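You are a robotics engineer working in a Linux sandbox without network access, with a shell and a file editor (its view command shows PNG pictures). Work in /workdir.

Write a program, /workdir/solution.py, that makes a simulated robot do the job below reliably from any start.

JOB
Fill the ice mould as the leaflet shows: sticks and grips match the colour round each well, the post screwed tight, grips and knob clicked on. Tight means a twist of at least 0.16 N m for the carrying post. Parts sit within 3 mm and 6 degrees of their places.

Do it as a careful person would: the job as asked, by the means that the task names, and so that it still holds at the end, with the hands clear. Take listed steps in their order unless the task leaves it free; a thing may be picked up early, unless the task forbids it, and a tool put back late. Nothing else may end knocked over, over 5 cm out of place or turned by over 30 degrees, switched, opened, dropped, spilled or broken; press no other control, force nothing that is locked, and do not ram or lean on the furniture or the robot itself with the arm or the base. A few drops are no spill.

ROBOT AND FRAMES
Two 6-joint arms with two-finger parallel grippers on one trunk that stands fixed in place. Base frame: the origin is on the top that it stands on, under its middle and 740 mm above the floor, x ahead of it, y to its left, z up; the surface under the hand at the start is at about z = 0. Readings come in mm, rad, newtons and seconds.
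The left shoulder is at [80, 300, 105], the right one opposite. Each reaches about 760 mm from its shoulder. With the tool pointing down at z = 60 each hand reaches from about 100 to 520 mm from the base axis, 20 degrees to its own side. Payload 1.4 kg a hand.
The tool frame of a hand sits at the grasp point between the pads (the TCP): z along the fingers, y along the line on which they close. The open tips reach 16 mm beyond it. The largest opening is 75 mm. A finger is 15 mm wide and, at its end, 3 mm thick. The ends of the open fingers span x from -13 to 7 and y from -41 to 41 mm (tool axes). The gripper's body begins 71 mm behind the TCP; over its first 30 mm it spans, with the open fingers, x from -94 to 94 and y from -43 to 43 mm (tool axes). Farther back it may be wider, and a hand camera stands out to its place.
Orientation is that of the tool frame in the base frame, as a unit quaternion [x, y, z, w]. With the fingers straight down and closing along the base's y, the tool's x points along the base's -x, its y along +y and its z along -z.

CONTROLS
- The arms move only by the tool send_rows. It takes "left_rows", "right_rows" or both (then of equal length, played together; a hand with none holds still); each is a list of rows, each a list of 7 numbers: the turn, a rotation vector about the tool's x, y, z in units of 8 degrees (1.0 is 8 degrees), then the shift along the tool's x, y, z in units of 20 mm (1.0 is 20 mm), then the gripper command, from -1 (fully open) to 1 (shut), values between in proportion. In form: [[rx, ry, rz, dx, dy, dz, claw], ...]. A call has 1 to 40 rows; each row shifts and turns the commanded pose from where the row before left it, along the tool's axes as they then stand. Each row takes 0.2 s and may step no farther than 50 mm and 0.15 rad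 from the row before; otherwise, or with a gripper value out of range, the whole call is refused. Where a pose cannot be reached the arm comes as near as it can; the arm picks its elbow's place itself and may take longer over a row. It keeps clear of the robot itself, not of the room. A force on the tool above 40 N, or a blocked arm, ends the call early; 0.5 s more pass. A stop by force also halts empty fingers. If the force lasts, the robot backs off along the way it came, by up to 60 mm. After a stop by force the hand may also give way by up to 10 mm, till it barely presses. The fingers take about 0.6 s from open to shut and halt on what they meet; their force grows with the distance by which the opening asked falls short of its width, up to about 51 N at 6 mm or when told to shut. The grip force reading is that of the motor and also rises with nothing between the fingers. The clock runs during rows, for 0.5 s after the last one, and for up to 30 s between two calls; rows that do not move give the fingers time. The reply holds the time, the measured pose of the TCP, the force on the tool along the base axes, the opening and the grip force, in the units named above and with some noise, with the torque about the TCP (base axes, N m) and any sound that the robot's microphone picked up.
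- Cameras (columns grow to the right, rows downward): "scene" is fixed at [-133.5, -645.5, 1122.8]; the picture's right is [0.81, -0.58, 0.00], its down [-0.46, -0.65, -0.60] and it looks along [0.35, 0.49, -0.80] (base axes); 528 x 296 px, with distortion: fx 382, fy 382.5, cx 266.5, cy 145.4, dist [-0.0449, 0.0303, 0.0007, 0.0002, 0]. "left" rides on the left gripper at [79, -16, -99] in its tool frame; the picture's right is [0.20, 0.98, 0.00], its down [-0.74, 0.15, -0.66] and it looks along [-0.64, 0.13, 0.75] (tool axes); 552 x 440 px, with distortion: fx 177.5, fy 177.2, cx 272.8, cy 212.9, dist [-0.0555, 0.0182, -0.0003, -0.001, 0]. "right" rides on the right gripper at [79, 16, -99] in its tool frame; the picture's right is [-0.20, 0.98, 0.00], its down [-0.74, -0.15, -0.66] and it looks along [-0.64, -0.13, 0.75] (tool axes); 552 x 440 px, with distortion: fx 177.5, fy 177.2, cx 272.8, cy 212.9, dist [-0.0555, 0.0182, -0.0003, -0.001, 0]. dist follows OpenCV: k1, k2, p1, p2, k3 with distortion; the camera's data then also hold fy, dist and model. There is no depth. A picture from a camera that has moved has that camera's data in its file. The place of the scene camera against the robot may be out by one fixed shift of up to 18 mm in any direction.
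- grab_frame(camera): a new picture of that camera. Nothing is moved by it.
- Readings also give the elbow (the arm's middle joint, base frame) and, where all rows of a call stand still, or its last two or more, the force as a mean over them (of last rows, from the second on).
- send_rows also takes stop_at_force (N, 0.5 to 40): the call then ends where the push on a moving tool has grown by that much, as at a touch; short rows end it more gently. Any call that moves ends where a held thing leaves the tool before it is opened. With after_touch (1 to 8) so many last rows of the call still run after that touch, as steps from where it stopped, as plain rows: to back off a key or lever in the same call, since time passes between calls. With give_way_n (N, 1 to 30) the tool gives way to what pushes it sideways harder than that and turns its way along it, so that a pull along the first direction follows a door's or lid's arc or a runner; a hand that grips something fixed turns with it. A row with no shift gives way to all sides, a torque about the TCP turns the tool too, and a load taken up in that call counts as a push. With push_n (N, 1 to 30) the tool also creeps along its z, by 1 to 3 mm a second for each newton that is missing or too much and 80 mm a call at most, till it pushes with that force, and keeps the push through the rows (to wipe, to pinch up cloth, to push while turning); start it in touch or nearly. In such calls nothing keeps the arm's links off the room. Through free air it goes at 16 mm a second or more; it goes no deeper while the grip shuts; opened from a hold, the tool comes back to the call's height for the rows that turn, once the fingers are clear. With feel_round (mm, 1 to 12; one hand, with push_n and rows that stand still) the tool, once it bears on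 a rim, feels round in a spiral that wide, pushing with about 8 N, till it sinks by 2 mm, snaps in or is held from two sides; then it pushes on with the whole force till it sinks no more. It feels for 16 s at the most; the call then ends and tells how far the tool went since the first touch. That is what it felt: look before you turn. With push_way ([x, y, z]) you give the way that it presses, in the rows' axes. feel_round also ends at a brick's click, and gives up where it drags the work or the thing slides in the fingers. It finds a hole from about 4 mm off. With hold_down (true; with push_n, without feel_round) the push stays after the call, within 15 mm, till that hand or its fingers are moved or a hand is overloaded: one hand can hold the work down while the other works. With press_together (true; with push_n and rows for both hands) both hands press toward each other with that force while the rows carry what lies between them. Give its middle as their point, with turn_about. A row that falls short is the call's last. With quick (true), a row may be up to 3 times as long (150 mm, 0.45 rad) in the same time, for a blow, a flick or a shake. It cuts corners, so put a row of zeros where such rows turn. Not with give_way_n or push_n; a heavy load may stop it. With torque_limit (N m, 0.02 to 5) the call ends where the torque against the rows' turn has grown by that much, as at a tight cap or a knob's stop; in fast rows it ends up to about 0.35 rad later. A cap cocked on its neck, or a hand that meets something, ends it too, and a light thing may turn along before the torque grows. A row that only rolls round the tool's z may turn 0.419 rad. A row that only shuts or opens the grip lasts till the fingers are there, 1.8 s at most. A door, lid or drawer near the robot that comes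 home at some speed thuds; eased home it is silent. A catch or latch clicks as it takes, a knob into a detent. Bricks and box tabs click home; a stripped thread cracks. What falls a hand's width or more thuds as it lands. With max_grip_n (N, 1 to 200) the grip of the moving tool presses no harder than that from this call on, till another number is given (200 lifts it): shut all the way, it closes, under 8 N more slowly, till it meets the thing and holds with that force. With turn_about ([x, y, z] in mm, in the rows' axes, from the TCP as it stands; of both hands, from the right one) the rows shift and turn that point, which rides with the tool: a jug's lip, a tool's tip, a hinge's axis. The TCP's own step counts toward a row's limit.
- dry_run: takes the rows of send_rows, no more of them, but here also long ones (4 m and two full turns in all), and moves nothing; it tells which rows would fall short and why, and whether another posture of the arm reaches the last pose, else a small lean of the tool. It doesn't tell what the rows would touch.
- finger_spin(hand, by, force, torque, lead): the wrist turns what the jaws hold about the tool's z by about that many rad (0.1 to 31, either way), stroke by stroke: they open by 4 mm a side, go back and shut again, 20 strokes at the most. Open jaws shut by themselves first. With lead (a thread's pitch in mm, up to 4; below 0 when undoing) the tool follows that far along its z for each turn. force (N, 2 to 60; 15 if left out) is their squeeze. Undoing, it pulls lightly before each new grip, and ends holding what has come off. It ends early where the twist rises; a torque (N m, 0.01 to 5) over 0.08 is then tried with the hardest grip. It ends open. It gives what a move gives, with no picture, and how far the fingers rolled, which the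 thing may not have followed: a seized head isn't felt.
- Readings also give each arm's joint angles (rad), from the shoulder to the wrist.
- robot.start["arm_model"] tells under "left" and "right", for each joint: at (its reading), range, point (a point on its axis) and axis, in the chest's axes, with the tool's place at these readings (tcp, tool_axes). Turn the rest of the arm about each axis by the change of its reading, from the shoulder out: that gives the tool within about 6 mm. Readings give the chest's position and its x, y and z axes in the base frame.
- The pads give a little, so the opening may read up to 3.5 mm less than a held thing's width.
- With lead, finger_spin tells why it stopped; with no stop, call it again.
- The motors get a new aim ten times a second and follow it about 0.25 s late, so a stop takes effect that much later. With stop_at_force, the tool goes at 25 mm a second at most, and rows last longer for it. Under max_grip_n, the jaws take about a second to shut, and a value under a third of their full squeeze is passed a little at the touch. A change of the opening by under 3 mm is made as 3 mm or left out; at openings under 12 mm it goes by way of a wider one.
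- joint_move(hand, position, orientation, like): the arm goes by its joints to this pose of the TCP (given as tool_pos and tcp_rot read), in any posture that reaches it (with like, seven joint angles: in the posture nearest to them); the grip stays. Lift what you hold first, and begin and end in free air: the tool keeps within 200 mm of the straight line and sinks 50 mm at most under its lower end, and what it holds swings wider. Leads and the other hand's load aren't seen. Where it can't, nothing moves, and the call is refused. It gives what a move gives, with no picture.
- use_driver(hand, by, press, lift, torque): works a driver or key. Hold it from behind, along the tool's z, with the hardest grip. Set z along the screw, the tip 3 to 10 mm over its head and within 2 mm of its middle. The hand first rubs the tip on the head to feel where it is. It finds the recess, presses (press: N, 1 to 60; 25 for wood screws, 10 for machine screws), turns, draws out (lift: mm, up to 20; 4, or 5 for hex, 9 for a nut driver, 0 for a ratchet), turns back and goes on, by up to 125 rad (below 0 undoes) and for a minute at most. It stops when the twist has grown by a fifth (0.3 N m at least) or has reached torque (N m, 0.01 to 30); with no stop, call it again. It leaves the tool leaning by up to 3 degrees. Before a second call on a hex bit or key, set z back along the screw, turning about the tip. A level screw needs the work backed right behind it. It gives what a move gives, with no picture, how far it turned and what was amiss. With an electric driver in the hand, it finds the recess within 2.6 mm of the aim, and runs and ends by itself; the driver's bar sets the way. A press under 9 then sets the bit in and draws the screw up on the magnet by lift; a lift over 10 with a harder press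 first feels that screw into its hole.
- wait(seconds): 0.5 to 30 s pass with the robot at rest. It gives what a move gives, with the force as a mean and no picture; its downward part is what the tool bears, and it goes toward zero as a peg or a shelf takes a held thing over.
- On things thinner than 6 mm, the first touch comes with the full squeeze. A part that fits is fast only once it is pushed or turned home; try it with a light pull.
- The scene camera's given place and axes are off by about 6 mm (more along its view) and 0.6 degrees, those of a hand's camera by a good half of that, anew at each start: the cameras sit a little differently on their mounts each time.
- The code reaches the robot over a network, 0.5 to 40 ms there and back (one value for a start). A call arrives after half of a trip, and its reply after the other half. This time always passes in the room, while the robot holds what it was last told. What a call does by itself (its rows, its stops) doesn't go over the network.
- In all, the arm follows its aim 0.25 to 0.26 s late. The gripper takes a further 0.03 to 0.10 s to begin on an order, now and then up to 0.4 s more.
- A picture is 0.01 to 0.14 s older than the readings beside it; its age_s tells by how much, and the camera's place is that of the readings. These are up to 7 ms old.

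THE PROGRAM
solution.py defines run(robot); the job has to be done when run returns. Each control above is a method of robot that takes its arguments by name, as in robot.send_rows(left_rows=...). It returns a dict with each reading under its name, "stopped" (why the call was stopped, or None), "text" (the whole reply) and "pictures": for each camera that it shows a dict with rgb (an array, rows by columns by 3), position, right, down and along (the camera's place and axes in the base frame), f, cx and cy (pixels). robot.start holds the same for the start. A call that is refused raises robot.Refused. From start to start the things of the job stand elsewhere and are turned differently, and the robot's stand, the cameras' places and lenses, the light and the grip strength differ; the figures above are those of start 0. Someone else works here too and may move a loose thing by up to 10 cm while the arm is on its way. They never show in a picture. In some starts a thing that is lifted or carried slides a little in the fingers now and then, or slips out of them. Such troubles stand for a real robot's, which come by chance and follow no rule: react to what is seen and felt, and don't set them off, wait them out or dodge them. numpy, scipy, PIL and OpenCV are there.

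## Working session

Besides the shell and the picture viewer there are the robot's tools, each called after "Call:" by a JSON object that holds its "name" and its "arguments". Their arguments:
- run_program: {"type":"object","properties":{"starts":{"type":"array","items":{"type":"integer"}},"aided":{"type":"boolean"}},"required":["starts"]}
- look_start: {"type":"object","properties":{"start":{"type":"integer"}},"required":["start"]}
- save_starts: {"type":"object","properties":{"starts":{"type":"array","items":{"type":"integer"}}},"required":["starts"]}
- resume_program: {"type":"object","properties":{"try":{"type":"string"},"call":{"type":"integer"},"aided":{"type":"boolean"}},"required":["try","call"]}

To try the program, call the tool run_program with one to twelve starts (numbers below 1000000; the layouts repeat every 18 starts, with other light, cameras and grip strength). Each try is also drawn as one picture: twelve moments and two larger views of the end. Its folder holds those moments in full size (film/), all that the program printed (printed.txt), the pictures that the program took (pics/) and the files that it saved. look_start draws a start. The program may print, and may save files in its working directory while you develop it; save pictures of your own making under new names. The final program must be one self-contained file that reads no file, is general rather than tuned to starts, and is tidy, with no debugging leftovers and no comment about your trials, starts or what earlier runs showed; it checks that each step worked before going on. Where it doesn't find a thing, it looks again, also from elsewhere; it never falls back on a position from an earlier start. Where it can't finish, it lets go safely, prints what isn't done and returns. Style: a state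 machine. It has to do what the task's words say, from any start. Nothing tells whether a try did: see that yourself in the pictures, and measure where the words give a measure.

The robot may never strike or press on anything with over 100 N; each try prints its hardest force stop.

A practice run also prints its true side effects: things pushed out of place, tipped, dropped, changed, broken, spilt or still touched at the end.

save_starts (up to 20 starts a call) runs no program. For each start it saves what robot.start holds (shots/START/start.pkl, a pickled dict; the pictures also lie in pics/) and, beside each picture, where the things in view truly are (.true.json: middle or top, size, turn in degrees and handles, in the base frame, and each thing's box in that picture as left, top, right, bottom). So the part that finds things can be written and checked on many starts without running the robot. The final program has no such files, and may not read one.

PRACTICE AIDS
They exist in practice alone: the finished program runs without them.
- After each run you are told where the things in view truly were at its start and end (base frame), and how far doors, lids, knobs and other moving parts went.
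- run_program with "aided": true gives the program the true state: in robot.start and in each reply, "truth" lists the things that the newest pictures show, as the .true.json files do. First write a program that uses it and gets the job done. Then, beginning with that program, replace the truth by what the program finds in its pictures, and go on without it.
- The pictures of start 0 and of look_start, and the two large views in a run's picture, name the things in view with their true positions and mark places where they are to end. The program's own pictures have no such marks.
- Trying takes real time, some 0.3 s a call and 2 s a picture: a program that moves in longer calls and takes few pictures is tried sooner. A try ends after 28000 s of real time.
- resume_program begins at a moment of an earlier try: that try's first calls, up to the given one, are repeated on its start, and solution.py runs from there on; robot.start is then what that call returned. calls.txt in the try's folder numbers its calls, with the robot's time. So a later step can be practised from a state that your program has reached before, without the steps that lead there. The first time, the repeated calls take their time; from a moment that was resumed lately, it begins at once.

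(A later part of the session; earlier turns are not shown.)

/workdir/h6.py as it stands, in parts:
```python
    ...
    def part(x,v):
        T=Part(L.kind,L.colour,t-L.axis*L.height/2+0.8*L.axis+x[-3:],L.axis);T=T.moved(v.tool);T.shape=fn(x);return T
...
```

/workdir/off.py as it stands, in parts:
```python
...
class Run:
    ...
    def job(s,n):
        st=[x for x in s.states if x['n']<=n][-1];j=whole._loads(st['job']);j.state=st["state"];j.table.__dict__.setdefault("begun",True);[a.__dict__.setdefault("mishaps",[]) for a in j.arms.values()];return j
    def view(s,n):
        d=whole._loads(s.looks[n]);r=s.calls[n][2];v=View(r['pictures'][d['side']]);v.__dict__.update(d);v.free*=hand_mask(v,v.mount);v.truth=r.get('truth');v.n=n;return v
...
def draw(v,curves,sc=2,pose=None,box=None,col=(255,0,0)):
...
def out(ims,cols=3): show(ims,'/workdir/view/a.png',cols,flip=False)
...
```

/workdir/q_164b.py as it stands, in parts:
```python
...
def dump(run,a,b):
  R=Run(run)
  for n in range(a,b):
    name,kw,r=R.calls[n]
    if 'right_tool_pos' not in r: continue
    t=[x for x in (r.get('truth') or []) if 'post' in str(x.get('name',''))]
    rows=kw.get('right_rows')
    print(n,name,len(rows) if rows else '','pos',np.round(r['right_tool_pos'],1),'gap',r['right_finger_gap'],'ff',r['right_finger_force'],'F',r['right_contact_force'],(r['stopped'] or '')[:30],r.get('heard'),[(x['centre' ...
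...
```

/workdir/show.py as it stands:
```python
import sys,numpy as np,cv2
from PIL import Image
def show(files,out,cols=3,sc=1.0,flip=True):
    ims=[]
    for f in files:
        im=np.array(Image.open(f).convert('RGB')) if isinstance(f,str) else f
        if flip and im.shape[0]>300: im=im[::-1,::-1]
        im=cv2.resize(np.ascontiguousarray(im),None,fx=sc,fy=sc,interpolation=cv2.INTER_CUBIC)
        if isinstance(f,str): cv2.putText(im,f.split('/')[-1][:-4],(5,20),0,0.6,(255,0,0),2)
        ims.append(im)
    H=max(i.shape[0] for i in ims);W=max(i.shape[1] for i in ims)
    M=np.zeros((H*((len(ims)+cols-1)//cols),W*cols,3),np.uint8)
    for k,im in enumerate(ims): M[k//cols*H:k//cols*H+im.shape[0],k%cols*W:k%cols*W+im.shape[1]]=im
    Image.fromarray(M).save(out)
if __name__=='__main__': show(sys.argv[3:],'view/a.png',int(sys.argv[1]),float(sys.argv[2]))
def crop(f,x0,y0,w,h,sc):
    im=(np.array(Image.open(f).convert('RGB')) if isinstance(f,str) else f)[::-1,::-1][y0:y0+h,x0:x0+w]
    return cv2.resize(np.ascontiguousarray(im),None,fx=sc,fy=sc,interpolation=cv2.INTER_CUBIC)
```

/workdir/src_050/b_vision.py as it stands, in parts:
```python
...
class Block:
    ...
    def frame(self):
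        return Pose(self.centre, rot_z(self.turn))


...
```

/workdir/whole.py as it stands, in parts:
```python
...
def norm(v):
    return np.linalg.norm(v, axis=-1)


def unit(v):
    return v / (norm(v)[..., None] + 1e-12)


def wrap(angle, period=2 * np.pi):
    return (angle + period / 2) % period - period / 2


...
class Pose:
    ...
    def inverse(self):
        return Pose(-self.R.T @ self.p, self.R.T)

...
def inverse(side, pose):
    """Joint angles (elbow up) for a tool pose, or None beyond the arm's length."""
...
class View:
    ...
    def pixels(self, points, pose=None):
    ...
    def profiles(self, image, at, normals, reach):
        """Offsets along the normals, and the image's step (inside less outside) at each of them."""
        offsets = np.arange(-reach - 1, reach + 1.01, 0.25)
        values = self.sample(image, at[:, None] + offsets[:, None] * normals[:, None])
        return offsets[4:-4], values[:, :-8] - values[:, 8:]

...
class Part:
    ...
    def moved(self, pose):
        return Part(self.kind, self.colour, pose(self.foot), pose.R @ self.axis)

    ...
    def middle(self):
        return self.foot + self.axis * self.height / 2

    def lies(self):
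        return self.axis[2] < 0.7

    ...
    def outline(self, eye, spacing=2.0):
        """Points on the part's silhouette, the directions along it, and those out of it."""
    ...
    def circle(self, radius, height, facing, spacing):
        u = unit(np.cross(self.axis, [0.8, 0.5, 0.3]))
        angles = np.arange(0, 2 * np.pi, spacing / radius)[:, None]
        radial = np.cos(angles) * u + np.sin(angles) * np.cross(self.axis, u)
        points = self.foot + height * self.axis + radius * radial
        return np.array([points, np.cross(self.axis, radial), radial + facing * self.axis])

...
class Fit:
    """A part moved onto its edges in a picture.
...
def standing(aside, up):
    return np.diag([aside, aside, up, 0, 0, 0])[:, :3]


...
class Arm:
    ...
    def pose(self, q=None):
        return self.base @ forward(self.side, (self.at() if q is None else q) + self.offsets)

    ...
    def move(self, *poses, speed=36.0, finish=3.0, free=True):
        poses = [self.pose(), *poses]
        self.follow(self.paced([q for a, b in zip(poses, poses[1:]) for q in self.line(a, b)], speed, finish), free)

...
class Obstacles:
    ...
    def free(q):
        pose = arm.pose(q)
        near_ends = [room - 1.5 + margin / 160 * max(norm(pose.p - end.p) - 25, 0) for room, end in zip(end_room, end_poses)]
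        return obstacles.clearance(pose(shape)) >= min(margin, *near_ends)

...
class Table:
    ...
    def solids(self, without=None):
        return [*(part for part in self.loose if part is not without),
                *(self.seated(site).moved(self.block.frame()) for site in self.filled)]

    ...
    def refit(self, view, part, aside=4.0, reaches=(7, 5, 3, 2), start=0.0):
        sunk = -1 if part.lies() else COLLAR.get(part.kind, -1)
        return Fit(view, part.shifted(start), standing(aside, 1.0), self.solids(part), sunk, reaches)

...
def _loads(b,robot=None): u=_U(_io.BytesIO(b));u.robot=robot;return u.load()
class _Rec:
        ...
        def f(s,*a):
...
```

```bash
cd /workdir && L=runs/051_start176/log.txt; a=$(grep -n "stands a little aside" $L | head -1 | cut -d: -f1); b=$(grep -n "isn't where it was" $L | head -1 | cut -d: -f1); sed -n "$((a-4)),$((b+6))p" $L | cut -c1-165 | grep -v "follow\*\? err.*gap 48\|jaws (48" | head -150; grep -B6 -A2 "fingers missed" $L | cut -c1-150
```

```text
      fit[check] tube shown 1.00 agreed 0.78 moved [-0.8  -0.84  0.48]
      TRUE mould tube [-0.91 -1.4  -0.89] z 10.0 tilt 0
#197 t=309 PICK left tube at [279.61 179.49   6.21] -> Site(kind='tube', well=0) merit 12 lean 46
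      fit[pick] tube shown 1.00 agreed 0.57 moved [ 9.64 -0.02  0.56]
PICK: the tube stands a little aside
#200 t=314 RECOVER 
#218 t=317 PICK left tube at [289.25 179.47   6.77] -> Site(kind='tube', well=0) merit 11 lean 46
      fit[pick] tube shown 1.00 agreed 0.57 moved [ 0.03  2.52 -0.6 ]
      fit[pick] tube shown 1.00 agreed 0.34 moved [-3.16 -0.82  0.28]
      #224 jaws (0,) gap 32.7 moved [ 0.82  0.01 -0.03] F [-2.5 -2.6  4.7] T [0.11 0.07 0.1 ]
      #225 follow* err [ 0.18 -1.45  1.68] rot 9 F [-1.4 -2.5 -4.3] T [-0.13 -0.17  0.14] gap 32.7
      load [24.31 -0.05 34.23] [-0.72  0.   -0.7 ]
#226 t=326 CARRY 
#228 t=332 ALIGN 
      #229 sight dblock [1.51 0.35 0.65] tilt [-3.  1.] offset [-1.22  0.48 18.42] true-seen [-3.27  8.32  1.81] tilt 1
      #231 sight dblock [0.29 0.04 0.54] tilt [-5. -0.] offset [-2.06  2.29  5.18] true-seen [-3.65  9.16  1.  ] tilt 1
      #233 sight dblock [ 0.03 -0.13  0.48] tilt [-3.  1.] offset [1.08 0.6  3.73] true-seen [-4.24  9.11  1.62] tilt 1
#233 t=336 LOWER 
      #234 follow* err [ 0.92 -1.86  3.55] rot 11 F [ 0.1 -0.4  3.7] T [0.16 0.16 0.13] gap 32.7
      #235 sight dblock [-0.68  0.46 -0.03] tilt [-2. -2.] offset [ 0.22 -3.3  -3.85] true-seen [-4.41  8.95  1.71] tilt 0
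      ROCK tube
      #236 follow* err [ 3.06 -2.72  3.94] rot 17 F [-7.8  8.2 -1.1] T [-0.16 -0.03  0.03] gap 32.7
      #237 sight dblock [ 0.74 -0.34  0.19] tilt [-4. -1.] offset [ 1.45 -4.65 -3.75] true-seen [-4.14  9.53  1.28] tilt 1
      ROCK tube
      #238 follow* err [ 1.78 -2.1   3.84] rot 12 F [ 8.7 -7.6  1.6] T [0.07 0.25 0.03] gap 32.7
      #239 sight dblock [-0.11  0.38  0.26] tilt [-3.  1.] offset [ 0.47 -3.73 -3.86] true-seen [-3.85  9.2   1.43] tilt 0
      #240 follow* err [ 1.96 -2.7   9.76] rot 20 F [ 0.9  0.  -3.8] T [-0.11 -0.08 -0.01] gap 32.7
#240 t=343 ALIGN 
      #241 sight dblock [-0.2  -0.57  0.26] tilt [-1. -0.] offset [ 1.63 -7.23 24.04] true-seen [-4.5   9.71  0.65] tilt 1
      #243 sight dblock [0.58 0.27 0.45] tilt [-5. -0.] offset [-0.66 -0.08  3.73] true-seen [-4.05  8.55  1.52] tilt 1
#243 t=345 LOWER 
      #244 follow* err [ 0.42 -2.35  3.34] rot 13 F [-0.2 -0.8  3.4] T [0.19 0.02 0.01] gap 32.7
      #245 sight dblock [-0.64  0.12 -0.21] tilt [-3. -2.] offset [-0.12 -3.26 -3.79] true-seen [-4.09  9.07  1.8 ] tilt 0
      ROCK tube
      #246 follow* err [ 3.07 -2.98  3.77] rot 18 F [-7.6  8.8 -1.3] T [-0.19  0.02 -0.05] gap 32.7
      #247 sight dblock [ 0.42 -0.19  0.19] tilt [-3. -1.] offset [ 1.57 -4.92 -3.74] true-seen [-4.37  9.71  1.33] tilt 1
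      ROCK tube
      #248 follow* err [-1.53 -1.61  3.7 ] rot 10 F [ 9.3 -7.3  0.8] T [0.06 0.24 0.01] gap 32.7
      #249 sight dblock [-0.18  0.38  0.25] tilt [-3.  1.] offset [-1.88 -1.64 -3.85] true-seen [-3.77  9.51  1.46] tilt 0
      #250 follow* err [ 0.98 -1.66 10.43] rot 19 F [-1.9  1.3 -4.9] T [-0.12 -0.1   0.02] gap 32.7
#250 t=352 ALIGN 
      #251 sight dblock [ 0.   -0.61  0.5 ] tilt [-2.  1.] offset [-1.23 -3.66 24.35] true-seen [-4.24  8.96  1.05] tilt 1
      #253 sight dblock [0.32 0.39 0.49] tilt [-4.  0.] offset [ 1.99 -1.    6.22] true-seen [-3.81  9.07  1.08] tilt 1
#253 t=354 LOWER 
      #254 follow* err [ 3.96 -3.07  3.74] rot 20 F [ 2.6 -1.7  5.4] T [0.13 0.23 0.09] gap 32.7
      #255 sight dblock [-0.76  0.36  0.12] tilt [-3. -2.] offset [ 4.38 -5.97 -3.76] true-seen [-4.33  9.26  1.42] tilt 1
      #256 follow* err [ 1.14 -1.74  8.36] rot 19 F [-0.3  0.9 -4. ] T [-0.1  -0.06 -0.02] gap 32.7
#256 t=357 ALIGN 
      #257 sight dblock [ 0.26 -0.85  0.15] tilt [-3. -1.] offset [ 5.07 -7.72 22.49] true-seen [-4.68  9.49  0.15] tilt 2
      #259 sight dblock [0.2  0.39 0.44] tilt [-4. -0.] offset [-0.27  1.1   5.61] true-seen [-3.81  9.33  1.72] tilt 0
#259 t=359 LOWER 
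      #260 follow* err [ 1.97 -1.38  3.56] rot 12 F [0.7 1.1 3.7] T [ 0.02  0.24 -0.03] gap 32.7
      #261 sight dblock [ 0.07  0.47 -0.1 ] tilt [-3. -2.] offset [ 1.   -1.54 -3.82] true-seen [-4.25  9.01  1.69] tilt 0
      ROCK tube
      #262 follow* err [ 4.67 -3.9   4.09] rot 23 F [-7.6  7.  -1.8] T [-0.21  0.01  0.04] gap 32.7
      #263 sight dblock [ 0.15 -0.29  0.3 ] tilt [-4. -1.] offset [ 2.34 -5.1  -3.67] true-seen [-4.14  9.49  1.07] tilt 1
      ROCK tube
      #264 follow* err [ 1.58 -2.25  3.9 ] rot 14 F [ 9.5 -7.4  1.4] T [0.06 0.25 0.03] gap 32.7
      #265 sight dblock [-0.15  0.46  0.25] tilt [-3.  0.] offset [ 0.11 -2.38 -3.78] true-seen [-3.88  9.19  1.33] tilt 0
      #266 follow* err [ 1.13 -1.7   6.77] rot 23 F [-1.   0.1 -4.2] T [-0.13 -0.14 -0.02] gap 32.7
#266 t=366 ALIGN 
      #267 sight dblock [-0.02 -0.77  0.7 ] tilt [-2.  2.] offset [ 1.01 -4.49 20.61] true-seen [-4.59  9.58  0.6 ] tilt 2
      #269 sight dblock [0.31 0.07 0.39] tilt [-6. -1.] offset [-1.68 -1.25  6.18] true-seen [-3.7   9.08  1.09] tilt 1
#269 t=368 LOWER 
      #270 follow* err [ 1.62 -1.71  3.53] rot 16 F [ 1.6 -1.2  4.5] T [ 0.16  0.1  -0.02] gap 32.7
      #271 sight dblock [-0.61  0.55 -0.07] tilt [-2. -2.] offset [-0.29 -3.73 -3.72] true-seen [-4.16  9.56  1.63] tilt 1
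      ROCK tube
      #272 follow* err [ 1.69 -1.87  3.66] rot 13 F [-8.5  8.7 -2.1] T [-0.15 -0.01  0.  ] gap 32.7
      #273 sight dblock [ 0.39 -0.59 -0.01] tilt [-4. -1.] offset [-0.38 -3.04 -3.79] true-seen [-3.77  9.    1.53] tilt 1
      ROCK tube
      #274 follow* err [ 0.17 -1.67  3.9 ] rot 11 F [ 9.3 -8.2  0.8] T [0.03 0.25 0.01] gap 32.7
      #275 sight dblock [-0.04  0.43  0.4 ] tilt [-3.  2.] offset [-2.02 -2.5  -3.83] true-seen [-4.06  9.33  1.3 ] tilt 0
      #276 follow* err [ 0.55 -1.15  6.42] rot 15 F [-1.6  0.6 -4.8] T [-0.14 -0.1  -0.02] gap 32.7
#276 t=375 ALIGN 
      #277 sight dblock [-0.08 -0.34  0.51] tilt [-2.  1.] offset [-1.62 -4.05 20.43] true-seen [-4.09  9.48  0.94] tilt 1
      #279 sight dblock [0.23 0.05 0.46] tilt [-5. -1.] offset [-1.12 -1.24  5.41] true-seen [-4.2   8.8   0.81] tilt 1
#279 t=377 LOWER 
      #280 follow* err [ 0.61 -2.94  3.23] rot 8 F [-0.3 -0.9  5.5] T [0.19 0.09 0.06] gap 32.7
      #281 sight dblock [-1.17 -0.25 -0.18] tilt [-4. -2.] offset [ 0.26 -4.89 -4.03] true-seen [-4.2   9.32  1.93] tilt 0
      #282 follow* err [ 7.95 -8.81 14.66] rot 59 F [ 3.1 -2.3  6.8] T [ 0.27  0.03 -0.03] gap 32.7
      #283 follow* err [ 0.03 -1.12  8.01] rot 18 F [-2.2  0.8 -4.6] T [-0.11 -0.11  0.  ] gap 32.7
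LOWER: the tube doesn't go into place
#283 t=382 RECOVER 
      #284 follow* err [ 0.22 -1.19  7.78] rot 17 F [ 1.8 -0.7 -3.3] T [-0.12 -0.09 -0.06] gap 32.7
      #285 follow* err [ 0.81 -1.57  2.73] rot 5 F [-3.7  3.1 -3. ] T [-0.1  -0.1   0.01] gap 32.7
#286 t=384 SET_DOWN 
#297 t=391 STAND 
      #298 follow* err [-1.07  0.96 -1.32] rot 6 F [1.2 0.8 3.4] T [ 0.12  0.11 -0.02] gap 32.7
      #299 follow* err [-0.41  0.35  1.54] rot 1 F [-0.7  0.7  5.9] T [0.14 0.08 0.01] gap 32.7
      #300 follow* err [ 0.62 -0.69  6.05] rot 7 F [-1.7  2.7  9.9] T [0.26 0.1  0.04] gap 32.7
      #301 follow* err [ 1.32 -1.39 10.83] rot 16 F [-2.2  5.5 14.2] T [ 0.31  0.19 -0.01] gap 32.7
      #303 follow* err [-0.22 -2.09  3.55] rot 14 F [-1.2 -1.6 -3.8] T [-0.07 -0.13  0.15] gap 47.6
#304 t=398 PICK left tube at [278.27 104.73   6.46] -> Site(kind='tube', well=0) merit 11 lean 38
      fit[pick] tube shown 1.00 agreed 0.70 moved [ 0.77 -2.45  1.99]
      fit[pick] tube shown 1.00 agreed 0.53 moved [ 0.19  0.68 -0.05]
      #310 jaws (0,) gap 32.2 moved [ 0.35 -0.31 -0.22] F [1.2 0.  5. ] T [ 0.12  0.12 -0.07]
      #311 follow* err [-0.43 -0.82  0.67] rot 5 F [-0.6 -1.5 -4.2] T [-0.11 -0.14  0.08] gap 32.2
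      load [20.83 -0.12 37.94] [-0.61  0.   -0.79]
#312 t=405 CARRY 
#314 t=410 ALIGN 
      #315 sight dblock [0.49 0.53 0.46] tilt [-2.  2.] offset [-2.34  0.21 17.08] true-seen [ 0.45 -0.96 -1.61] tilt 1
      #317 sight dblock [0.01 0.01 0.36] tilt [-2.  1.] offset [-1.11  0.07  5.92] true-seen [ 0.29 -0.42 -1.34] tilt 0
#317 t=412 LOWER 
      #318 follow* err [-1.14  0.01 -2.88] rot 9 F [-1.1 -1.1  3.7] T [0.18 0.08 0.05] gap 32.2
      #319 sight dblock [-1.21 -0.08 -0.17] tilt [-1. -0.] offset [  0.04   0.49 -10.42] true-seen [-0.54 -1.33 -1.49] tilt 1
      #320 follow* err [-0.25  0.24  2.  ] rot 4 F [ 9.5 -9.1  1.1] T [0.11 0.11 0.02] gap 32.2
#320 t=415 RELEASE 
#322 t=417 CHECK 
      #323 sight dblock [ 0.61 -0.47  0.64] tilt [-3.  1.] 
      fit[check] tube shown 1.00 agreed 0.75 moved [-0.8   0.28  0.08]
      TRUE mould tube [-0.76  0.15 -1.75] z 10.0 tilt 0
#326 t=417 PICK left tube at [339.73 179.91   4.57] -> Site(kind='tube', well=3) merit 16 lean 38
      fit[pick] tube shown 1.00 agreed 0.60 moved [10.51 -0.8  -1.37]
PICK: the tube stands a little aside
#329 t=422 RECOVER 
#332 t=426 PICK left tube at [350.23 179.1    3.2 ] -> Site(kind='tube', well=3) merit 15 lean 38
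      fit[pick] tube shown 1.00 agreed 0.85 moved [-8.11  0.26  3.89]
PICK: the tube stands a little aside
#335 t=428 RECOVER 
#338 t=431 PICK left tube at [342.12 179.36   7.09] -> Site(kind='tube', well=3) merit 17 lean 38
      fit[pick] tube shown 1.00 agreed 0.05 moved [-9.29 -0.17 -0.82]
PICK: the tube isn't where it was
#341 t=434 RECOVER 
#343 t=437 SURVEY 
      purple stick [476.35 102.76   3.12]
      purple stick [415.2  103.39   4.4 ]
      fit[check] purple stick shown 1.00 agreed 0.87 moved [-1.12  0.52 -0.31]
      TRUE beetroot stick [-1.66  1.14 -1.51] z 14.0 tilt 0
#516 t=632 CENTRE 
      fit[centre] purple stick shown 1.00 agreed 0.85 moved [-1.46  0.83  0.  ]
      #519 sight dblock [-0.25  1.05 -0.17] tilt [ 3. -0.] 
      #522 jaws (0,) gap 15.9 moved [-0.44  3.74  3.97] F [-3.6  4.8  1.6] T [-0.04  0.05  0.07]
CENTRE: the fingers missed the purple stick
#522 t=639 RECOVER 
      #523 jaws (23.9,) gap 23.7 moved [-0.14 -0.12 -2.48] F [-6.9  6.9 -0.6] T [-0.06  0.13  0.07]
```

```bash
cd /workdir && export OMP_NUM_THREADS=1; cat > q_176.py <<'E'
from off import *
R=Run('051_start176');ims=[]
for n,st in ((200,197),(221,218),(223,218),(229,228),(329,326),(335,332),(341,338),(307,304)):
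    v=R.view(n);j=R.job(st);p=j.move.part
    if n==229: p=j.arm.load.moved(v.pose@v.mount.inverse());f=Fit(v,p,standing(1,1),j.table.solids())
    else: f=j.table.refit(v,p)
    print(n,p.foot,'->',f.part.foot,'%.2f %.2f'%(f.shown,f.agreed),'cam',v.pose.p,'elev %.0f'%np.degrees(np.arcsin(unit(v.pose.p-p.middle())[2])))
    c=v.pixels(p.middle()[None])[0]
    ims.append(draw(v,[f.part.outline(v.pose.p,4)[0],f.part.circle(15.25,50,0,3)[0]],4,box=(c[0],c[1],112,112),col=None))
out(ims,4)
j=R.job(100)
print([p.foot for p in j.table.loose if p.kind=='tube'],j.table.block.centre)
E
python3 q_176.py; grep -B3 -A8 "a little aside" runs/051_start170/log.txt | cut -c1-150; grep -B12 "CENTRE: the fingers missed" -A12 runs/051_start176/log.txt | cut -c1-150 | tail -16
```

```text
200 [279.61 179.49   6.21] -> [289.25 179.47   6.77] 1.00 0.57 cam [144.5  185.83 101.57] elev 27
221 [289.25 179.47   6.77] -> [289.28 182.     6.16] 1.00 0.57 cam [155.44 152.5  101.  ] elev 27
223 [289.25 179.47   6.77] -> [288.43 181.65  10.04] 1.00 0.37 cam [154.68 154.1   59.53] elev 11
229 [ 440.54 -124.56   49.19] -> [ 442.54 -122.99   48.15] 0.68 0.26 cam [375.56  -4.51 102.98] elev 12
329 [339.73 179.91   4.57] -> [350.23 179.1    3.2 ] 1.00 0.60 cam [206.52 189.44 117.43] elev 33
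335 [350.23 179.1    3.2 ] -> [342.12 179.36   7.09] 1.00 0.85 cam [219.6  155.36 114.79] elev 33
341 [342.12 179.36   7.09] -> [332.83 179.19   6.28] 1.00 0.05 cam [218.79 127.95 119.  ] elev 33
307 [278.27 104.73   6.46] -> [279.04 102.28   8.45] 1.00 0.70 cam [168.57 182.89 119.17] elev 33
[array([339.73, 179.91,   4.57]), array([338.83,  28.69,   4.53]), array([338.8 , 104.28,   5.46]), array([277.5 ,  29.37,   4.19]), array([279.61, 179.49,   6.21]), array([278.27, 104.73,   6.46])] [ 384.37 -154.85   30.  ]
      TRUE mould tube [0.4  0.82 0.04] z 10.0 tilt 0
#169 t=288 PICK right tube at [321.63  32.07   3.3 ] -> Site(kind='tube', well=5) merit 17 lean 26
      fit[pick] tube shown 1.00 agreed 0.10 moved [1.43 9.45 0.77]
PICK: the tube stands a little aside
#172 t=293 RECOVER 
      #173 follow* err [0.54 0.4  0.53] rot 4 F [-0.4  1.3 -4.2] T [ 0.11 -0.05  0.02] gap 47.7
      #174 jaws (48,) gap 47.7 moved [-0.41 -0.43 -0.04] F [-1.8  0.5 -4.6] T [ 0.14 -0.05 -0.03]
#177 t=296 PICK right tube at [351.87  31.29   3.64] -> Site(kind='tube', well=5) merit 16 lean 14
      fit[pick] tube shown 1.00 agreed 1.00 moved [-1.21 -0.01  0.64]
      fit[pick] tube shown 0.97 agreed 0.99 moved [-0.14 -0.59  0.2 ]
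      #183 jaws (0,) gap 32.1 moved [ 0.11  0.09 -0.17] F [ 0.  -0.9  3.5] T [-0.1   0.13  0.03]
      #184 follow* err [-0.56  0.13 -3.71] rot 5 F [-6.  -7.2 -3. ] T [ 0.08 -0.04  0.02] gap 32.1
      fit[centre] purple stick shown 1.00 agreed 0.85 moved [-1.46  0.83  0.  ]
      #519 sight dblock [-0.25  1.05 -0.17] tilt [ 3. -0.] 
      #522 jaws (0,) gap 15.9 moved [-0.44  3.74  3.97] F [-3.6  4.8  1.6] T [-0.04  0.05  0.07]
CENTRE: the fingers missed the purple stick
#522 t=639 RECOVER 
      #523 jaws (23.9,) gap 23.7 moved [-0.14 -0.12 -2.48] F [-6.9  6.9 -0.6] T [-0.06  0.13  0.07]
      #524 follow* err [ 0.32 -1.46  1.07] rot 6 F [-9.4  9.4 -4.3] T [-0.09 -0.11 -0.04] gap 23.7
      #525 jaws (40,) gap 39.8 moved [ 0.28  0.1  -0.95] F [-9.7 10.1 -4.9] T [-0.09 -0.1  -0.01]
#525 t=642 CHECK 
      #526 sight dblock [ 0.53 -0.51  0.21] tilt [ 2. -2.] 
      fit[check] purple stick shown 1.00 agreed 0.90 moved [1.22 1.41 1.19]
      TRUE beetroot stick [ 2.32  0.06 -1.16] z 14.0 tilt 0
#526 t=642 CENTRE 
      fit[centre] purple stick shown 1.00 agreed 0.92 moved [ 2.58 -0.06  0.  ]
      #529 sight dblock [ 0.15 -0.19  0.12] tilt [ 4. -0.] 
      #532 jaws (0,) gap 20.0 moved [0.26 0.43 0.22] F [-9.9  9.9 -0.8] T [-0.19  0.01  0.03]
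```

View /workdir/view/a.png

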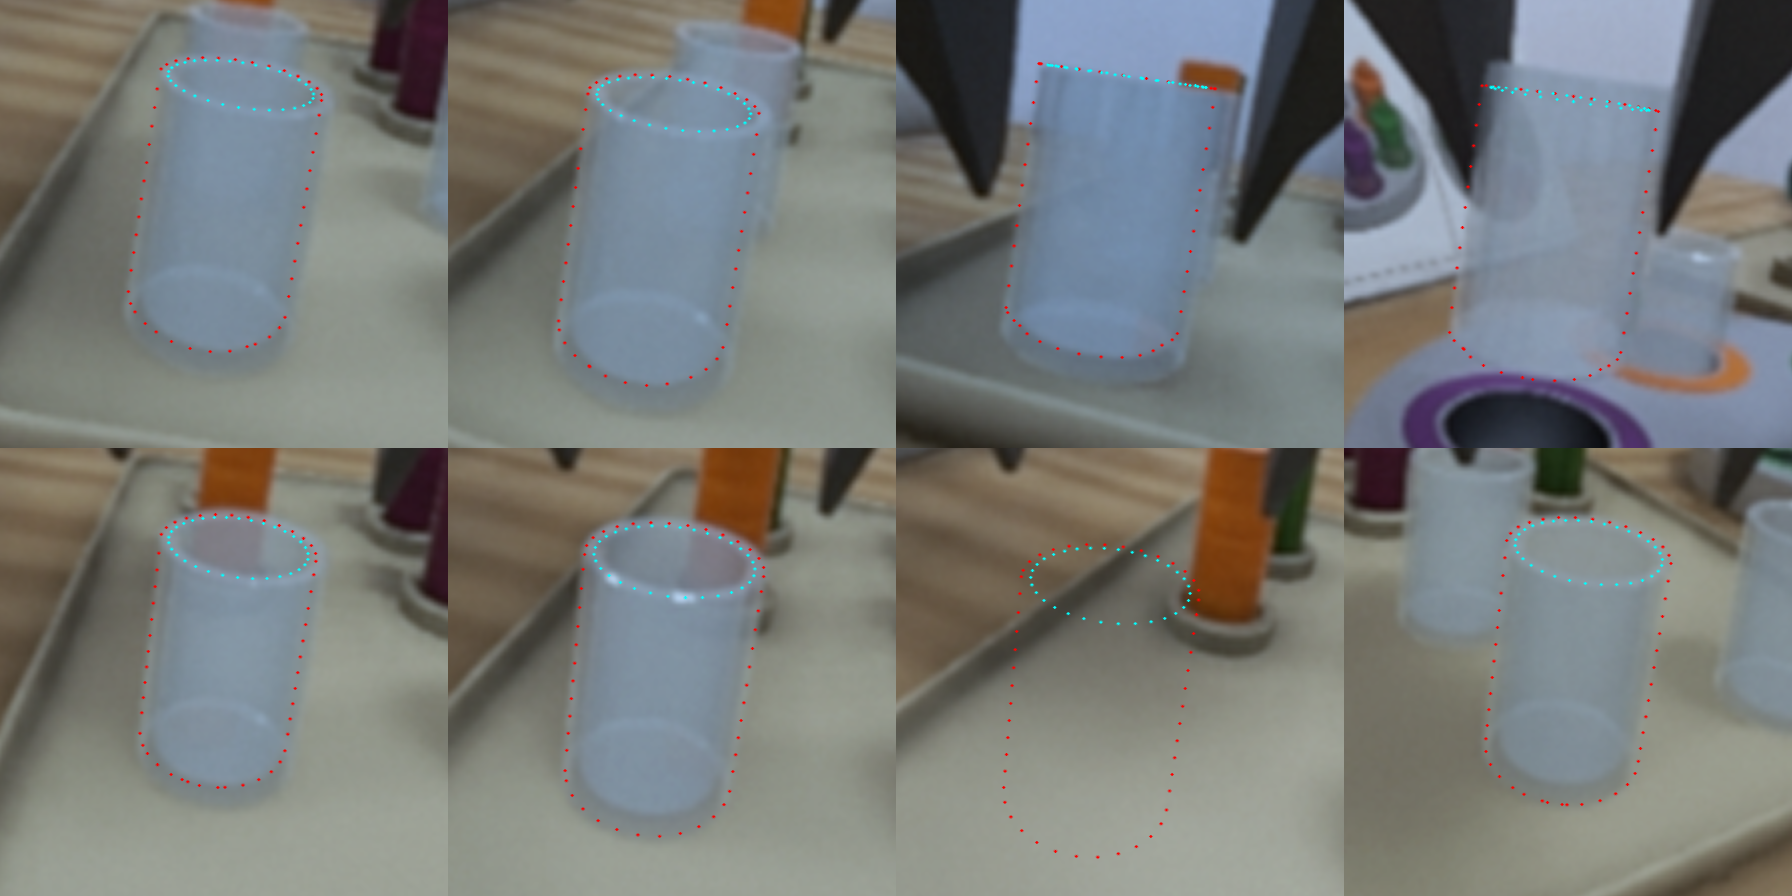

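```bash
cd /workdir && export OMP_NUM_THREADS=1; cat src/b_vision.py | head -75; cat > mk_tubes.py <<'E'
"""dataset of pick views of tubes, with truth in the program's frame"""
from off import *
import os
D=[]
for d in sorted(sum((glob.glob('runs/%s_*'%p) for p in ('038','042','046','051')),[])):
    R=Run(os.path.basename(d))
    for a,b in zip(R.states,R.states[1:]):
        if a['state']!='PICK': continue
        j=whole._loads(a['job']);p=j.move.part
        if p.kind!='tube' or p.lies(): continue
        for k,n in enumerate(n for n in sorted(R.looks) if a['n']<n<=b['n']):
            v=R.view(n)
            if v.gap<40: continue
            T=[c[2]['truth'] for m,c in R.calls.items() if m<=n and c[2].get('truth')]
            bl=[t for x in T for t in x if 'block' in t['name']][-1];B=j.table.block
            tb=Block(*bl['centre'][:2],B.turn+wrap(np.radians(bl['yaw']+120)-B.turn,np.pi/3));M=B.frame()@tb.frame().inverse()
            c=[M(np.array([*t['centre'][:2],4.])) for t in T[-1] if 'tube' in t['name']]
            if not c: continue
            t=min(c,key=lambda c:norm((c-p.foot)[:2]))
            if norm((t-p.foot)[:2])>9: continue
            v.truth=None;v.rgb=v.rgb.astype(np.float16);v.free=v.free.astype(np.uint8)
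            D.append(dict(run=os.path.basename(d),n=n,k=k,side=j.arm.side,view=v,part=p,others=j.table.solids(p),true=t))
pickle.dump(D,open('tubes.pkl','wb'));print(len(D))
E
time python3 mk_tubes.py; ls -la tubes.pkl; df -h . | tail -1
```

```text
# ---------------------------------------------------------------- pictures

BLOCK_RADIUS, BLOCK_TOP, WELL_CIRCLE, RING_RADIUS, TRAY_TOP = 100.0, 30.0, 63.7, 25.1, 4.0


class View:
    """A picture, its lens, and the best known pose of its camera."""

    def __init__(self, picture):
        rgb = picture["rgb"].astype(np.float32)
        cast = rgb[385:435, 235:285].mean((0, 1)) * [0.975, 1.0, 1.01]   # the gripper's grey body
        self.rgb = (rgb * cast.mean() / cast).astype(np.float32)
        self.focal = np.array([picture["f"], picture.get("fy", picture["f"])])
        self.centre = np.array([picture["cx"], picture["cy"]])
        self.dist = np.array(picture.get("dist", np.zeros(5)), float)
        u, _, v = np.linalg.svd(np.array([picture["right"], picture["down"], picture["along"]], float).T)
        self.pose = Pose(picture["position"], u @ v)
        self.free = np.ones(self.rgb.shape[:2], np.float32)
        self.free[:4] = self.free[-4:] = self.free[:, :4] = self.free[:, -4:] = 0

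    def pixels(self, points, pose=None):
        pose = pose or self.pose
        local = (np.asarray(points, float) - pose.p) @ pose.R
        depth = np.maximum(local[..., 2], 1e-3)
        x, y = np.clip(local[..., 0] / depth, -9, 9), np.clip(local[..., 1] / depth, -9, 9)
        k1, k2, p1, p2, k3 = self.dist
        r2 = np.minimum(x * x + y * y, 5.0)
        gain = 1 + r2 * (k1 + r2 * (k2 + r2 * k3))
        return np.stack([x * gain + 2 * p1 * x * y + p2 * (r2 + 2 * x * x),
                         y * gain + p1 * (r2 + 2 * y * y) + 2 * p2 * x * y], -1) * self.focal + self.centre

    def sample(self, image, pixels):
        flat = pixels.reshape(-1, 2).astype(np.float32)
        count = len(flat)
        flat = np.vstack([flat, np.zeros((1024 - count % 1024, 2), np.float32)]).reshape(-1, 1024, 2)
        values = cv2.remap(image, flat, None, cv2.INTER_LINEAR, borderMode=cv2.BORDER_REPLICATE)
        return values.reshape(-1, *image.shape[2:])[:count].reshape(pixels.shape[:-1] + image.shape[2:])

    def sees(self, pixels):
        return self.sample(self.free, pixels) > 0.99

    def shows(self, points, pixels, solids, margin):
        """Which points are neither behind the hand nor behind one of the solids."""
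        shown = self.sees(pixels)
        for solid in solids:
            shown &= ~solid.blocks(self.pose.p, points, margin)
        return shown

    def across(self, points, tangents, outward, pose=None):
        """Pixels of points on a curve, and the curve's outward normals in the picture."""
        at = self.pixels(points, pose)
        along = self.pixels(points + 0.1 * tangents, pose) - at
        normals = unit(np.stack([along[..., 1], -along[..., 0]], -1))
        sign = ((self.pixels(points + 0.1 * outward, pose) - at) * normals).sum(-1)
        return at, normals * np.where(sign < 0, -1.0, 1.0)[..., None]

    def profiles(self, image, at, normals, reach):
        """Offsets along the normals, and the image's step (inside less outside) at each of them."""
        offsets = np.arange(-reach - 1, reach + 1.01, 0.25)
        values = self.sample(image, at[:, None] + offsets[:, None] * normals[:, None])
        return offsets[4:-4], values[:, :-8] - values[:, 8:]

    def saturation(self):
        return 1 - (self.rgb.min(2) + 12) / (self.rgb.max(2) + 12)


def peaks(offsets, strength, preference=1.0):
    """Place (finer than a pixel) and height of the best peak in each row."""
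    best = (strength * preference).argmax(1)
    rows = np.arange(len(best))
    for _ in range(4):
        near = np.clip(best[:, None] + [0, -1, 1], 0, len(offsets) - 1)
        best = near[rows, strength[rows[:, None], near].argmax(1)]
    height = strength[rows, best]
572
-rw-r--r-- 1 agent agent 974381310 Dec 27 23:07 tubes.pkl
/dev/vda        252G   43G   40G  52% /
real	0m10.301s
user	0m8.130s
sys	0m2.016s
```

```bash
cd /workdir && export OMP_NUM_THREADS=1; cat > q_tubes.py <<'E'
from off import *
import collections
D=pickle.load(open('tubes.pkl','rb'))
orig=whole.edge_strength
def mk(mode,gain=4):
    def es(view,part,style,at,normals,reach):
        o,s=orig(view,part,style,at,normals,reach)
        if style!='colour' or part.kind!='tube' or mode=='old': return o,s
        ch=view.profiles(view.rgb,at,normals,reach)[1]
        blue=np.maximum(ch[...,2],0)/gain;br=np.maximum(ch[...,2]-ch[...,0],0)/gain;b2=np.maximum(ch[...,2]-0.5*ch[...,0],0)/gain
        return o,{'blue':blue,'maxblue':np.maximum(s,blue),'br':br,'maxbr':np.maximum(s,br),'b2':b2,'maxb2':np.maximum(s,b2)}[mode]
    return es
def evaluate(mode,gain):
    whole.edge_strength=mk(mode,gain);E=[]
    for d in D:
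        v=d['view'];r16,f8=v.rgb,v.free;v.rgb=r16.astype(np.float32);v.free=f8.astype(np.float32)
        p=d['part'] if d['k']==0 else last.part
        f=Fit(v,p,standing(4 if d['k']==0 else 2,1.0),d['others'],-1,(7,5,3,2) if d['k']==0 else (5,3,2));v.rgb,v.free=r16,f8
        a=f.agreed
        if d['k'] and f.agreed<=.45: f=last
        last=f;E.append([*(f.part.foot-d['true']),a,d['k'],*unit((p.foot-v.pose.p)[:2])])
    E=np.array(E);key=np.array([d['run']+d['side'] for d in D])
    for k in set(key): E[key==k,:3]-=np.median(E[key==k,:3],0)
    for k in (0,1):
        m=(E[:,4]>0)==k;e=norm(E[m,:2]);print('%-8s %d k%d n %d err p50/90/99/100'%(mode,gain,k,m.sum()),np.percentile(e,[50,90,99,100]),'>3: %d'%(e>3).sum(),'agreed p1/5/50',np.percentile(E[m,3],[1,5,50]))
    return E
if __name__=='__main__':
  for mode,gain in (('old',4),('blue',5),('maxblue',6),('br',4),('maxbr',4),('b2',4),('maxb2',4)): evaluate(mode,gain)
E
time python3 q_tubes.py
```

```text
old      4 k0 n 286 err p50/90/99/100 [0.96 2.31 6.43 8.77] >3: 11 agreed p1/5/50 [0.69 0.84 0.94]
old      4 k1 n 286 err p50/90/99/100 [0.96 2.2  4.15 8.77] >3: 11 agreed p1/5/50 [0.44 0.67 0.92]
blue     5 k0 n 286 err p50/90/99/100 [ 0.95  2.57  9.52 11.27] >3: 20 agreed p1/5/50 [0.58 0.73 0.84]
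blue     5 k1 n 286 err p50/90/99/100 [ 1.13  2.59 10.16 13.16] >3: 18 agreed p1/5/50 [0.41 0.67 0.87]
maxblue  6 k0 n 286 err p50/90/99/100 [1.   2.33 5.33 9.62] >3: 8 agreed p1/5/50 [0.72 0.85 0.96]
maxblue  6 k1 n 286 err p50/90/99/100 [1.   2.23 4.14 9.62] >3: 12 agreed p1/5/50 [0.46 0.73 0.96]
br       4 k0 n 286 err p50/90/99/100 [ 0.99  2.31  5.21 10.41] >3: 9 agreed p1/5/50 [0.76 0.85 0.94]
br       4 k1 n 286 err p50/90/99/100 [ 0.97  2.18  3.73 10.09] >3: 5 agreed p1/5/50 [0.41 0.68 0.94]
maxbr    4 k0 n 286 err p50/90/99/100 [1.   2.31 3.88 9.94] >3: 8 agreed p1/5/50 [0.81 0.85 0.94]
maxbr    4 k1 n 286 err p50/90/99/100 [1.01 2.24 3.96 9.94] >3: 12 agreed p1/5/50 [0.44 0.7  0.93]
b2       4 k0 n 286 err p50/90/99/100 [ 1.01  2.48  9.67 11.04] >3: 15 agreed p1/5/50 [0.66 0.81 0.9 ]
b2       4 k1 n 286 err p50/90/99/100 [ 1.14  2.57 10.69 13.08] >3: 16 agreed p1/5/50 [0.41 0.72 0.94]
maxb2    4 k0 n 286 err p50/90/99/100 [0.99 2.36 6.57 9.64] >3: 9 agreed p1/5/50 [0.76 0.88 0.97]
maxb2    4 k1 n 286 err p50/90/99/100 [1.05 2.24 4.09 9.64] >3: 12 agreed p1/5/50 [0.45 0.73 0.97]
real	2m55.778s
user	2m32.808s
sys	0m22.862s
```

```bash
cd /workdir && ls && wc -l src/*.py && diff -rq src src_050; grep -n "def edge_strength" -A45 src/c_parts.py
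```

```text
__pycache__
c1.py
c10.py
c11.py
c12.py
c13.py
c2.py
c3.py
c4.py
c5.py
c6.py
c7.py
c8.py
c9.py
c9g.py
cal8.pkl
cfg_drop.py
cfg_stairs.py
d1.py
d10.py
d2.py
d3.py
d4.py
d5.py
d6.py
d7.py
d8.py
d9.py
devlib.py
e1.py
e10.py
e11.py
e12.py
e13.py
e14.py
e15.py
e2.py
e3.py
e4.py
e5.py
e6.py
e7.py
e8.py
e9.py
e_1.py
e_now.py
ed.py
ed1.py
ends.py
f1.py
fing.pkl
g1.py
g2.py
g3.py
g4.py
g5.py
g6.py
g7.py
g8.py
g9.py
h1.pkl
h1.py
h2.py
h3.pkl
h3.py
h4.py
h5.py
h6.py
h7.py
j1.pkl
j1.py
j2.py
j3.npy
j3.py
j4.pkl
j4.py
j5.py
j6.py
j7.py
j8.py
j9.py
judge.py
k1.py
k2.py
k3.py
k4.py
kin.py
kin0.py
lg.sh
lib.py
m1.py
m1.txt
m2.py
m2.txt
mk.sh
mk_tubes.py
mock.py
mont.py
off.py
p1.py
p2.py
p3.py
p4.py
p5.py
pics
plot.py
poses5.pkl
poses7.pkl
q1.py
q_041.py
q_146.py
q_146b.py
q_153.py
q_153b.py
q_158.py
q_158b.py
q_158c.py
q_158d.py
q_164.py
q_164b.py
q_176.py
q_astray.py
q_bias.py
q_body.py
q_catch.py
q_cen.py
q_ck.py
q_col.py
q_corr.py
q_drift.py
q_end.py
q_fall.py
q_fb.py
q_feas.py
q_find.py
q_fold.py
q_fp.py
q_grip.py
q_hand.py
q_hand2.py
q_hand3.py
q_later.py
q_lean.py
q_ly.py
q_mc.py
q_moving.py
q_net.py
q_play.py
q_r.py
q_r2.py
q_rel.py
q_reset.py
q_ring.py
q_seen.py
q_shift.py
q_shift2.py
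q_shown.py
q_slip.py
q_so.py
q_so2.py
q_so3.py
q_so4.py
q_st.py
q_stud.py
q_t.py
q_tilt.py
q_tilt2.py
q_tubes.py
q_vp.py
r1.py
r2.py
r3.py
runs
s1.py
s2.py
shots
show.py
sol_023.py
sol_final_a.py
sol_final_b.py
solution.py
src
src_020
src_022
src_023
src_024
src_035
src_037
src_038
src_039
src_040
src_042
src_046
src_050
src_v0
start0
tubes.pkl
v1.py
v2.py
v3.py
v4.py
v5.py
v6.py
v7.py
ver.py
view
vis0.py
whole.py
x_cal.py
x_han.py
   152 src/a_geom.py
   179 src/b_vision.py
   382 src/c_parts.py
    70 src/d_hand.py
   274 src/e_arm.py
   206 src/f_plan.py
   250 src/g_table.py
   574 src/t_task.py
   131 src/z_dev.py
  2218 total
150:def edge_strength(view, part, style, at, normals, reach):
151-    """How much each place along the normals looks like the part's edge; 1 is just enough."""
152-    offsets, change = view.profiles(view.rgb, at, normals, reach)
153-    if style == "plain":
154-        return offsets, norm(change) / 10
155-    if style == "ridge":
156-        blue = cv2.GaussianBlur(np.ascontiguousarray(view.rgb[..., 2]), (0, 0), 0.7)
157-        inner, middle, outer = (view.sample(blue, at[:, None] + (offsets[:, None] + d) * normals[:, None]) for d in (-3, 0, 3))
158-        return offsets, np.sqrt(np.maximum(middle - inner, 0) * np.maximum(middle - outer, 0)) / 4
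159-    direction, low, high, _ = LOOKS[part.kind, part.colour]
160-    direction = unit(np.array(direction, np.float32))
161-    unlike = norm(view.rgb - np.clip(view.rgb @ direction, low, high)[..., None] * direction)
162-    toward = np.maximum(-view.profiles(unlike, at, normals, reach)[1], 0)
163-    return offsets, toward / 4 if part.kind == "tube" else np.sqrt(toward * norm(change)) / 12
164-
165-
166-class Fit:
167-    """A part moved onto its edges in a picture.
168-
169-    The columns of spread are the likely moves: shifts of the part's middle and turns about it.
170-    shown is the share of its edges that is in view, agreed the share of those that fits,
171-    and ends_agreed the same for the edges that the third move shifts."""
172-
173-    def __init__(self, view, part, spread, others=(), sunk=-1.0, reaches=(5, 3, 2)):
174-        self.part, self.shown, self.agreed, self.ends_agreed, self.covariance = part, 0.0, 0.0, 0.0, spread @ spread.T
175-        middle, total = part.middle(), np.zeros(spread.shape[1] + 1)
176-
177-        def motion(x):
178-            move = spread @ x[:-1]
179-            return STILL.turned(move[3:], middle).shifted(move[:3])
180-
181-        for reach in reaches:
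182-            now, rows, count = motion(total), [], 0
183-            for style, (points, tangents, outward) in part.moved(now).edges(view.pose.p, sunk):
184-                at, normals = view.across(points, tangents, outward)
185-                shown = view.shows(points, at, others, 2.0)
186-                count += len(shown)
187-                if not shown.any():
188-                    continue
189-                points, at, normals = now.inverse()(points[shown]), at[shown], normals[shown]
190-                offsets, strength = edge_strength(view, part, style, at, normals, reach)
191-                errors, height = peaks(offsets, strength, np.exp(-(offsets / reach) ** 2 / 2))
192-                slopes = [((view.pixels(motion(total + 1e-3 * e)(points)) - at) * normals).sum(1) / 1e-3
193-                          for e in np.eye(len(total))[:-1]]
194-                swell = 0.0 if style == "ridge" else 0.25
195-                rows += list(np.column_stack([errors - swell * total[-1], height > 1, *slopes, np.full(len(at), swell)]))
```

```bash
cd /workdir && cat q_tubes.py | head -90; cat mk.sh
```

```text
from off import *
import collections
D=pickle.load(open('tubes.pkl','rb'))
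orig=whole.edge_strength
def mk(mode,gain=4):
    def es(view,part,style,at,normals,reach):
        o,s=orig(view,part,style,at,normals,reach)
        if style!='colour' or part.kind!='tube' or mode=='old': return o,s
        ch=view.profiles(view.rgb,at,normals,reach)[1]
        blue=np.maximum(ch[...,2],0)/gain;br=np.maximum(ch[...,2]-ch[...,0],0)/gain;b2=np.maximum(ch[...,2]-0.5*ch[...,0],0)/gain
        return o,{'blue':blue,'maxblue':np.maximum(s,blue),'br':br,'maxbr':np.maximum(s,br),'b2':b2,'maxb2':np.maximum(s,b2)}[mode]
    return es
def evaluate(mode,gain):
    whole.edge_strength=mk(mode,gain);E=[]
    for d in D:
        v=d['view'];r16,f8=v.rgb,v.free;v.rgb=r16.astype(np.float32);v.free=f8.astype(np.float32)
        p=d['part'] if d['k']==0 else last.part
        f=Fit(v,p,standing(4 if d['k']==0 else 2,1.0),d['others'],-1,(7,5,3,2) if d['k']==0 else (5,3,2));v.rgb,v.free=r16,f8
        a=f.agreed
        if d['k'] and f.agreed<=.45: f=last
        last=f;E.append([*(f.part.foot-d['true']),a,d['k'],*unit((p.foot-v.pose.p)[:2])])
    E=np.array(E);key=np.array([d['run']+d['side'] for d in D])
    for k in set(key): E[key==k,:3]-=np.median(E[key==k,:3],0)
    for k in (0,1):
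        m=(E[:,4]>0)==k;e=norm(E[m,:2]);print('%-8s %d k%d n %d err p50/90/99/100'%(mode,gain,k,m.sum()),np.percentile(e,[50,90,99,100]),'>3: %d'%(e>3).sum(),'agreed p1/5/50',np.percentile(E[m,3],[1,5,50]))
    return E
if __name__=='__main__':
  for mode,gain in (('old',4),('blue',5),('maxblue',6),('br',4),('maxbr',4),('b2',4),('maxb2',4)): evaluate(mode,gain)
#!/bin/bash
# mk.sh final | dev ['python appended, e.g. _CFG["stop"]=...']
cd /workdir
cat src/[a-s]_*.py > lib.py
case "$1" in
 final) cat lib.py src/t_task.py > solution.py;;
 dev) cat lib.py src/t_task.py src/z_dev.py > solution.py; echo "$2" >> solution.py;;
 *) cat lib.py "$@" src/z_dev.py > solution.py;;
esac
cat lib.py src/t_task.py src/z_dev.py > whole.py
python3 -m py_compile solution.py
```

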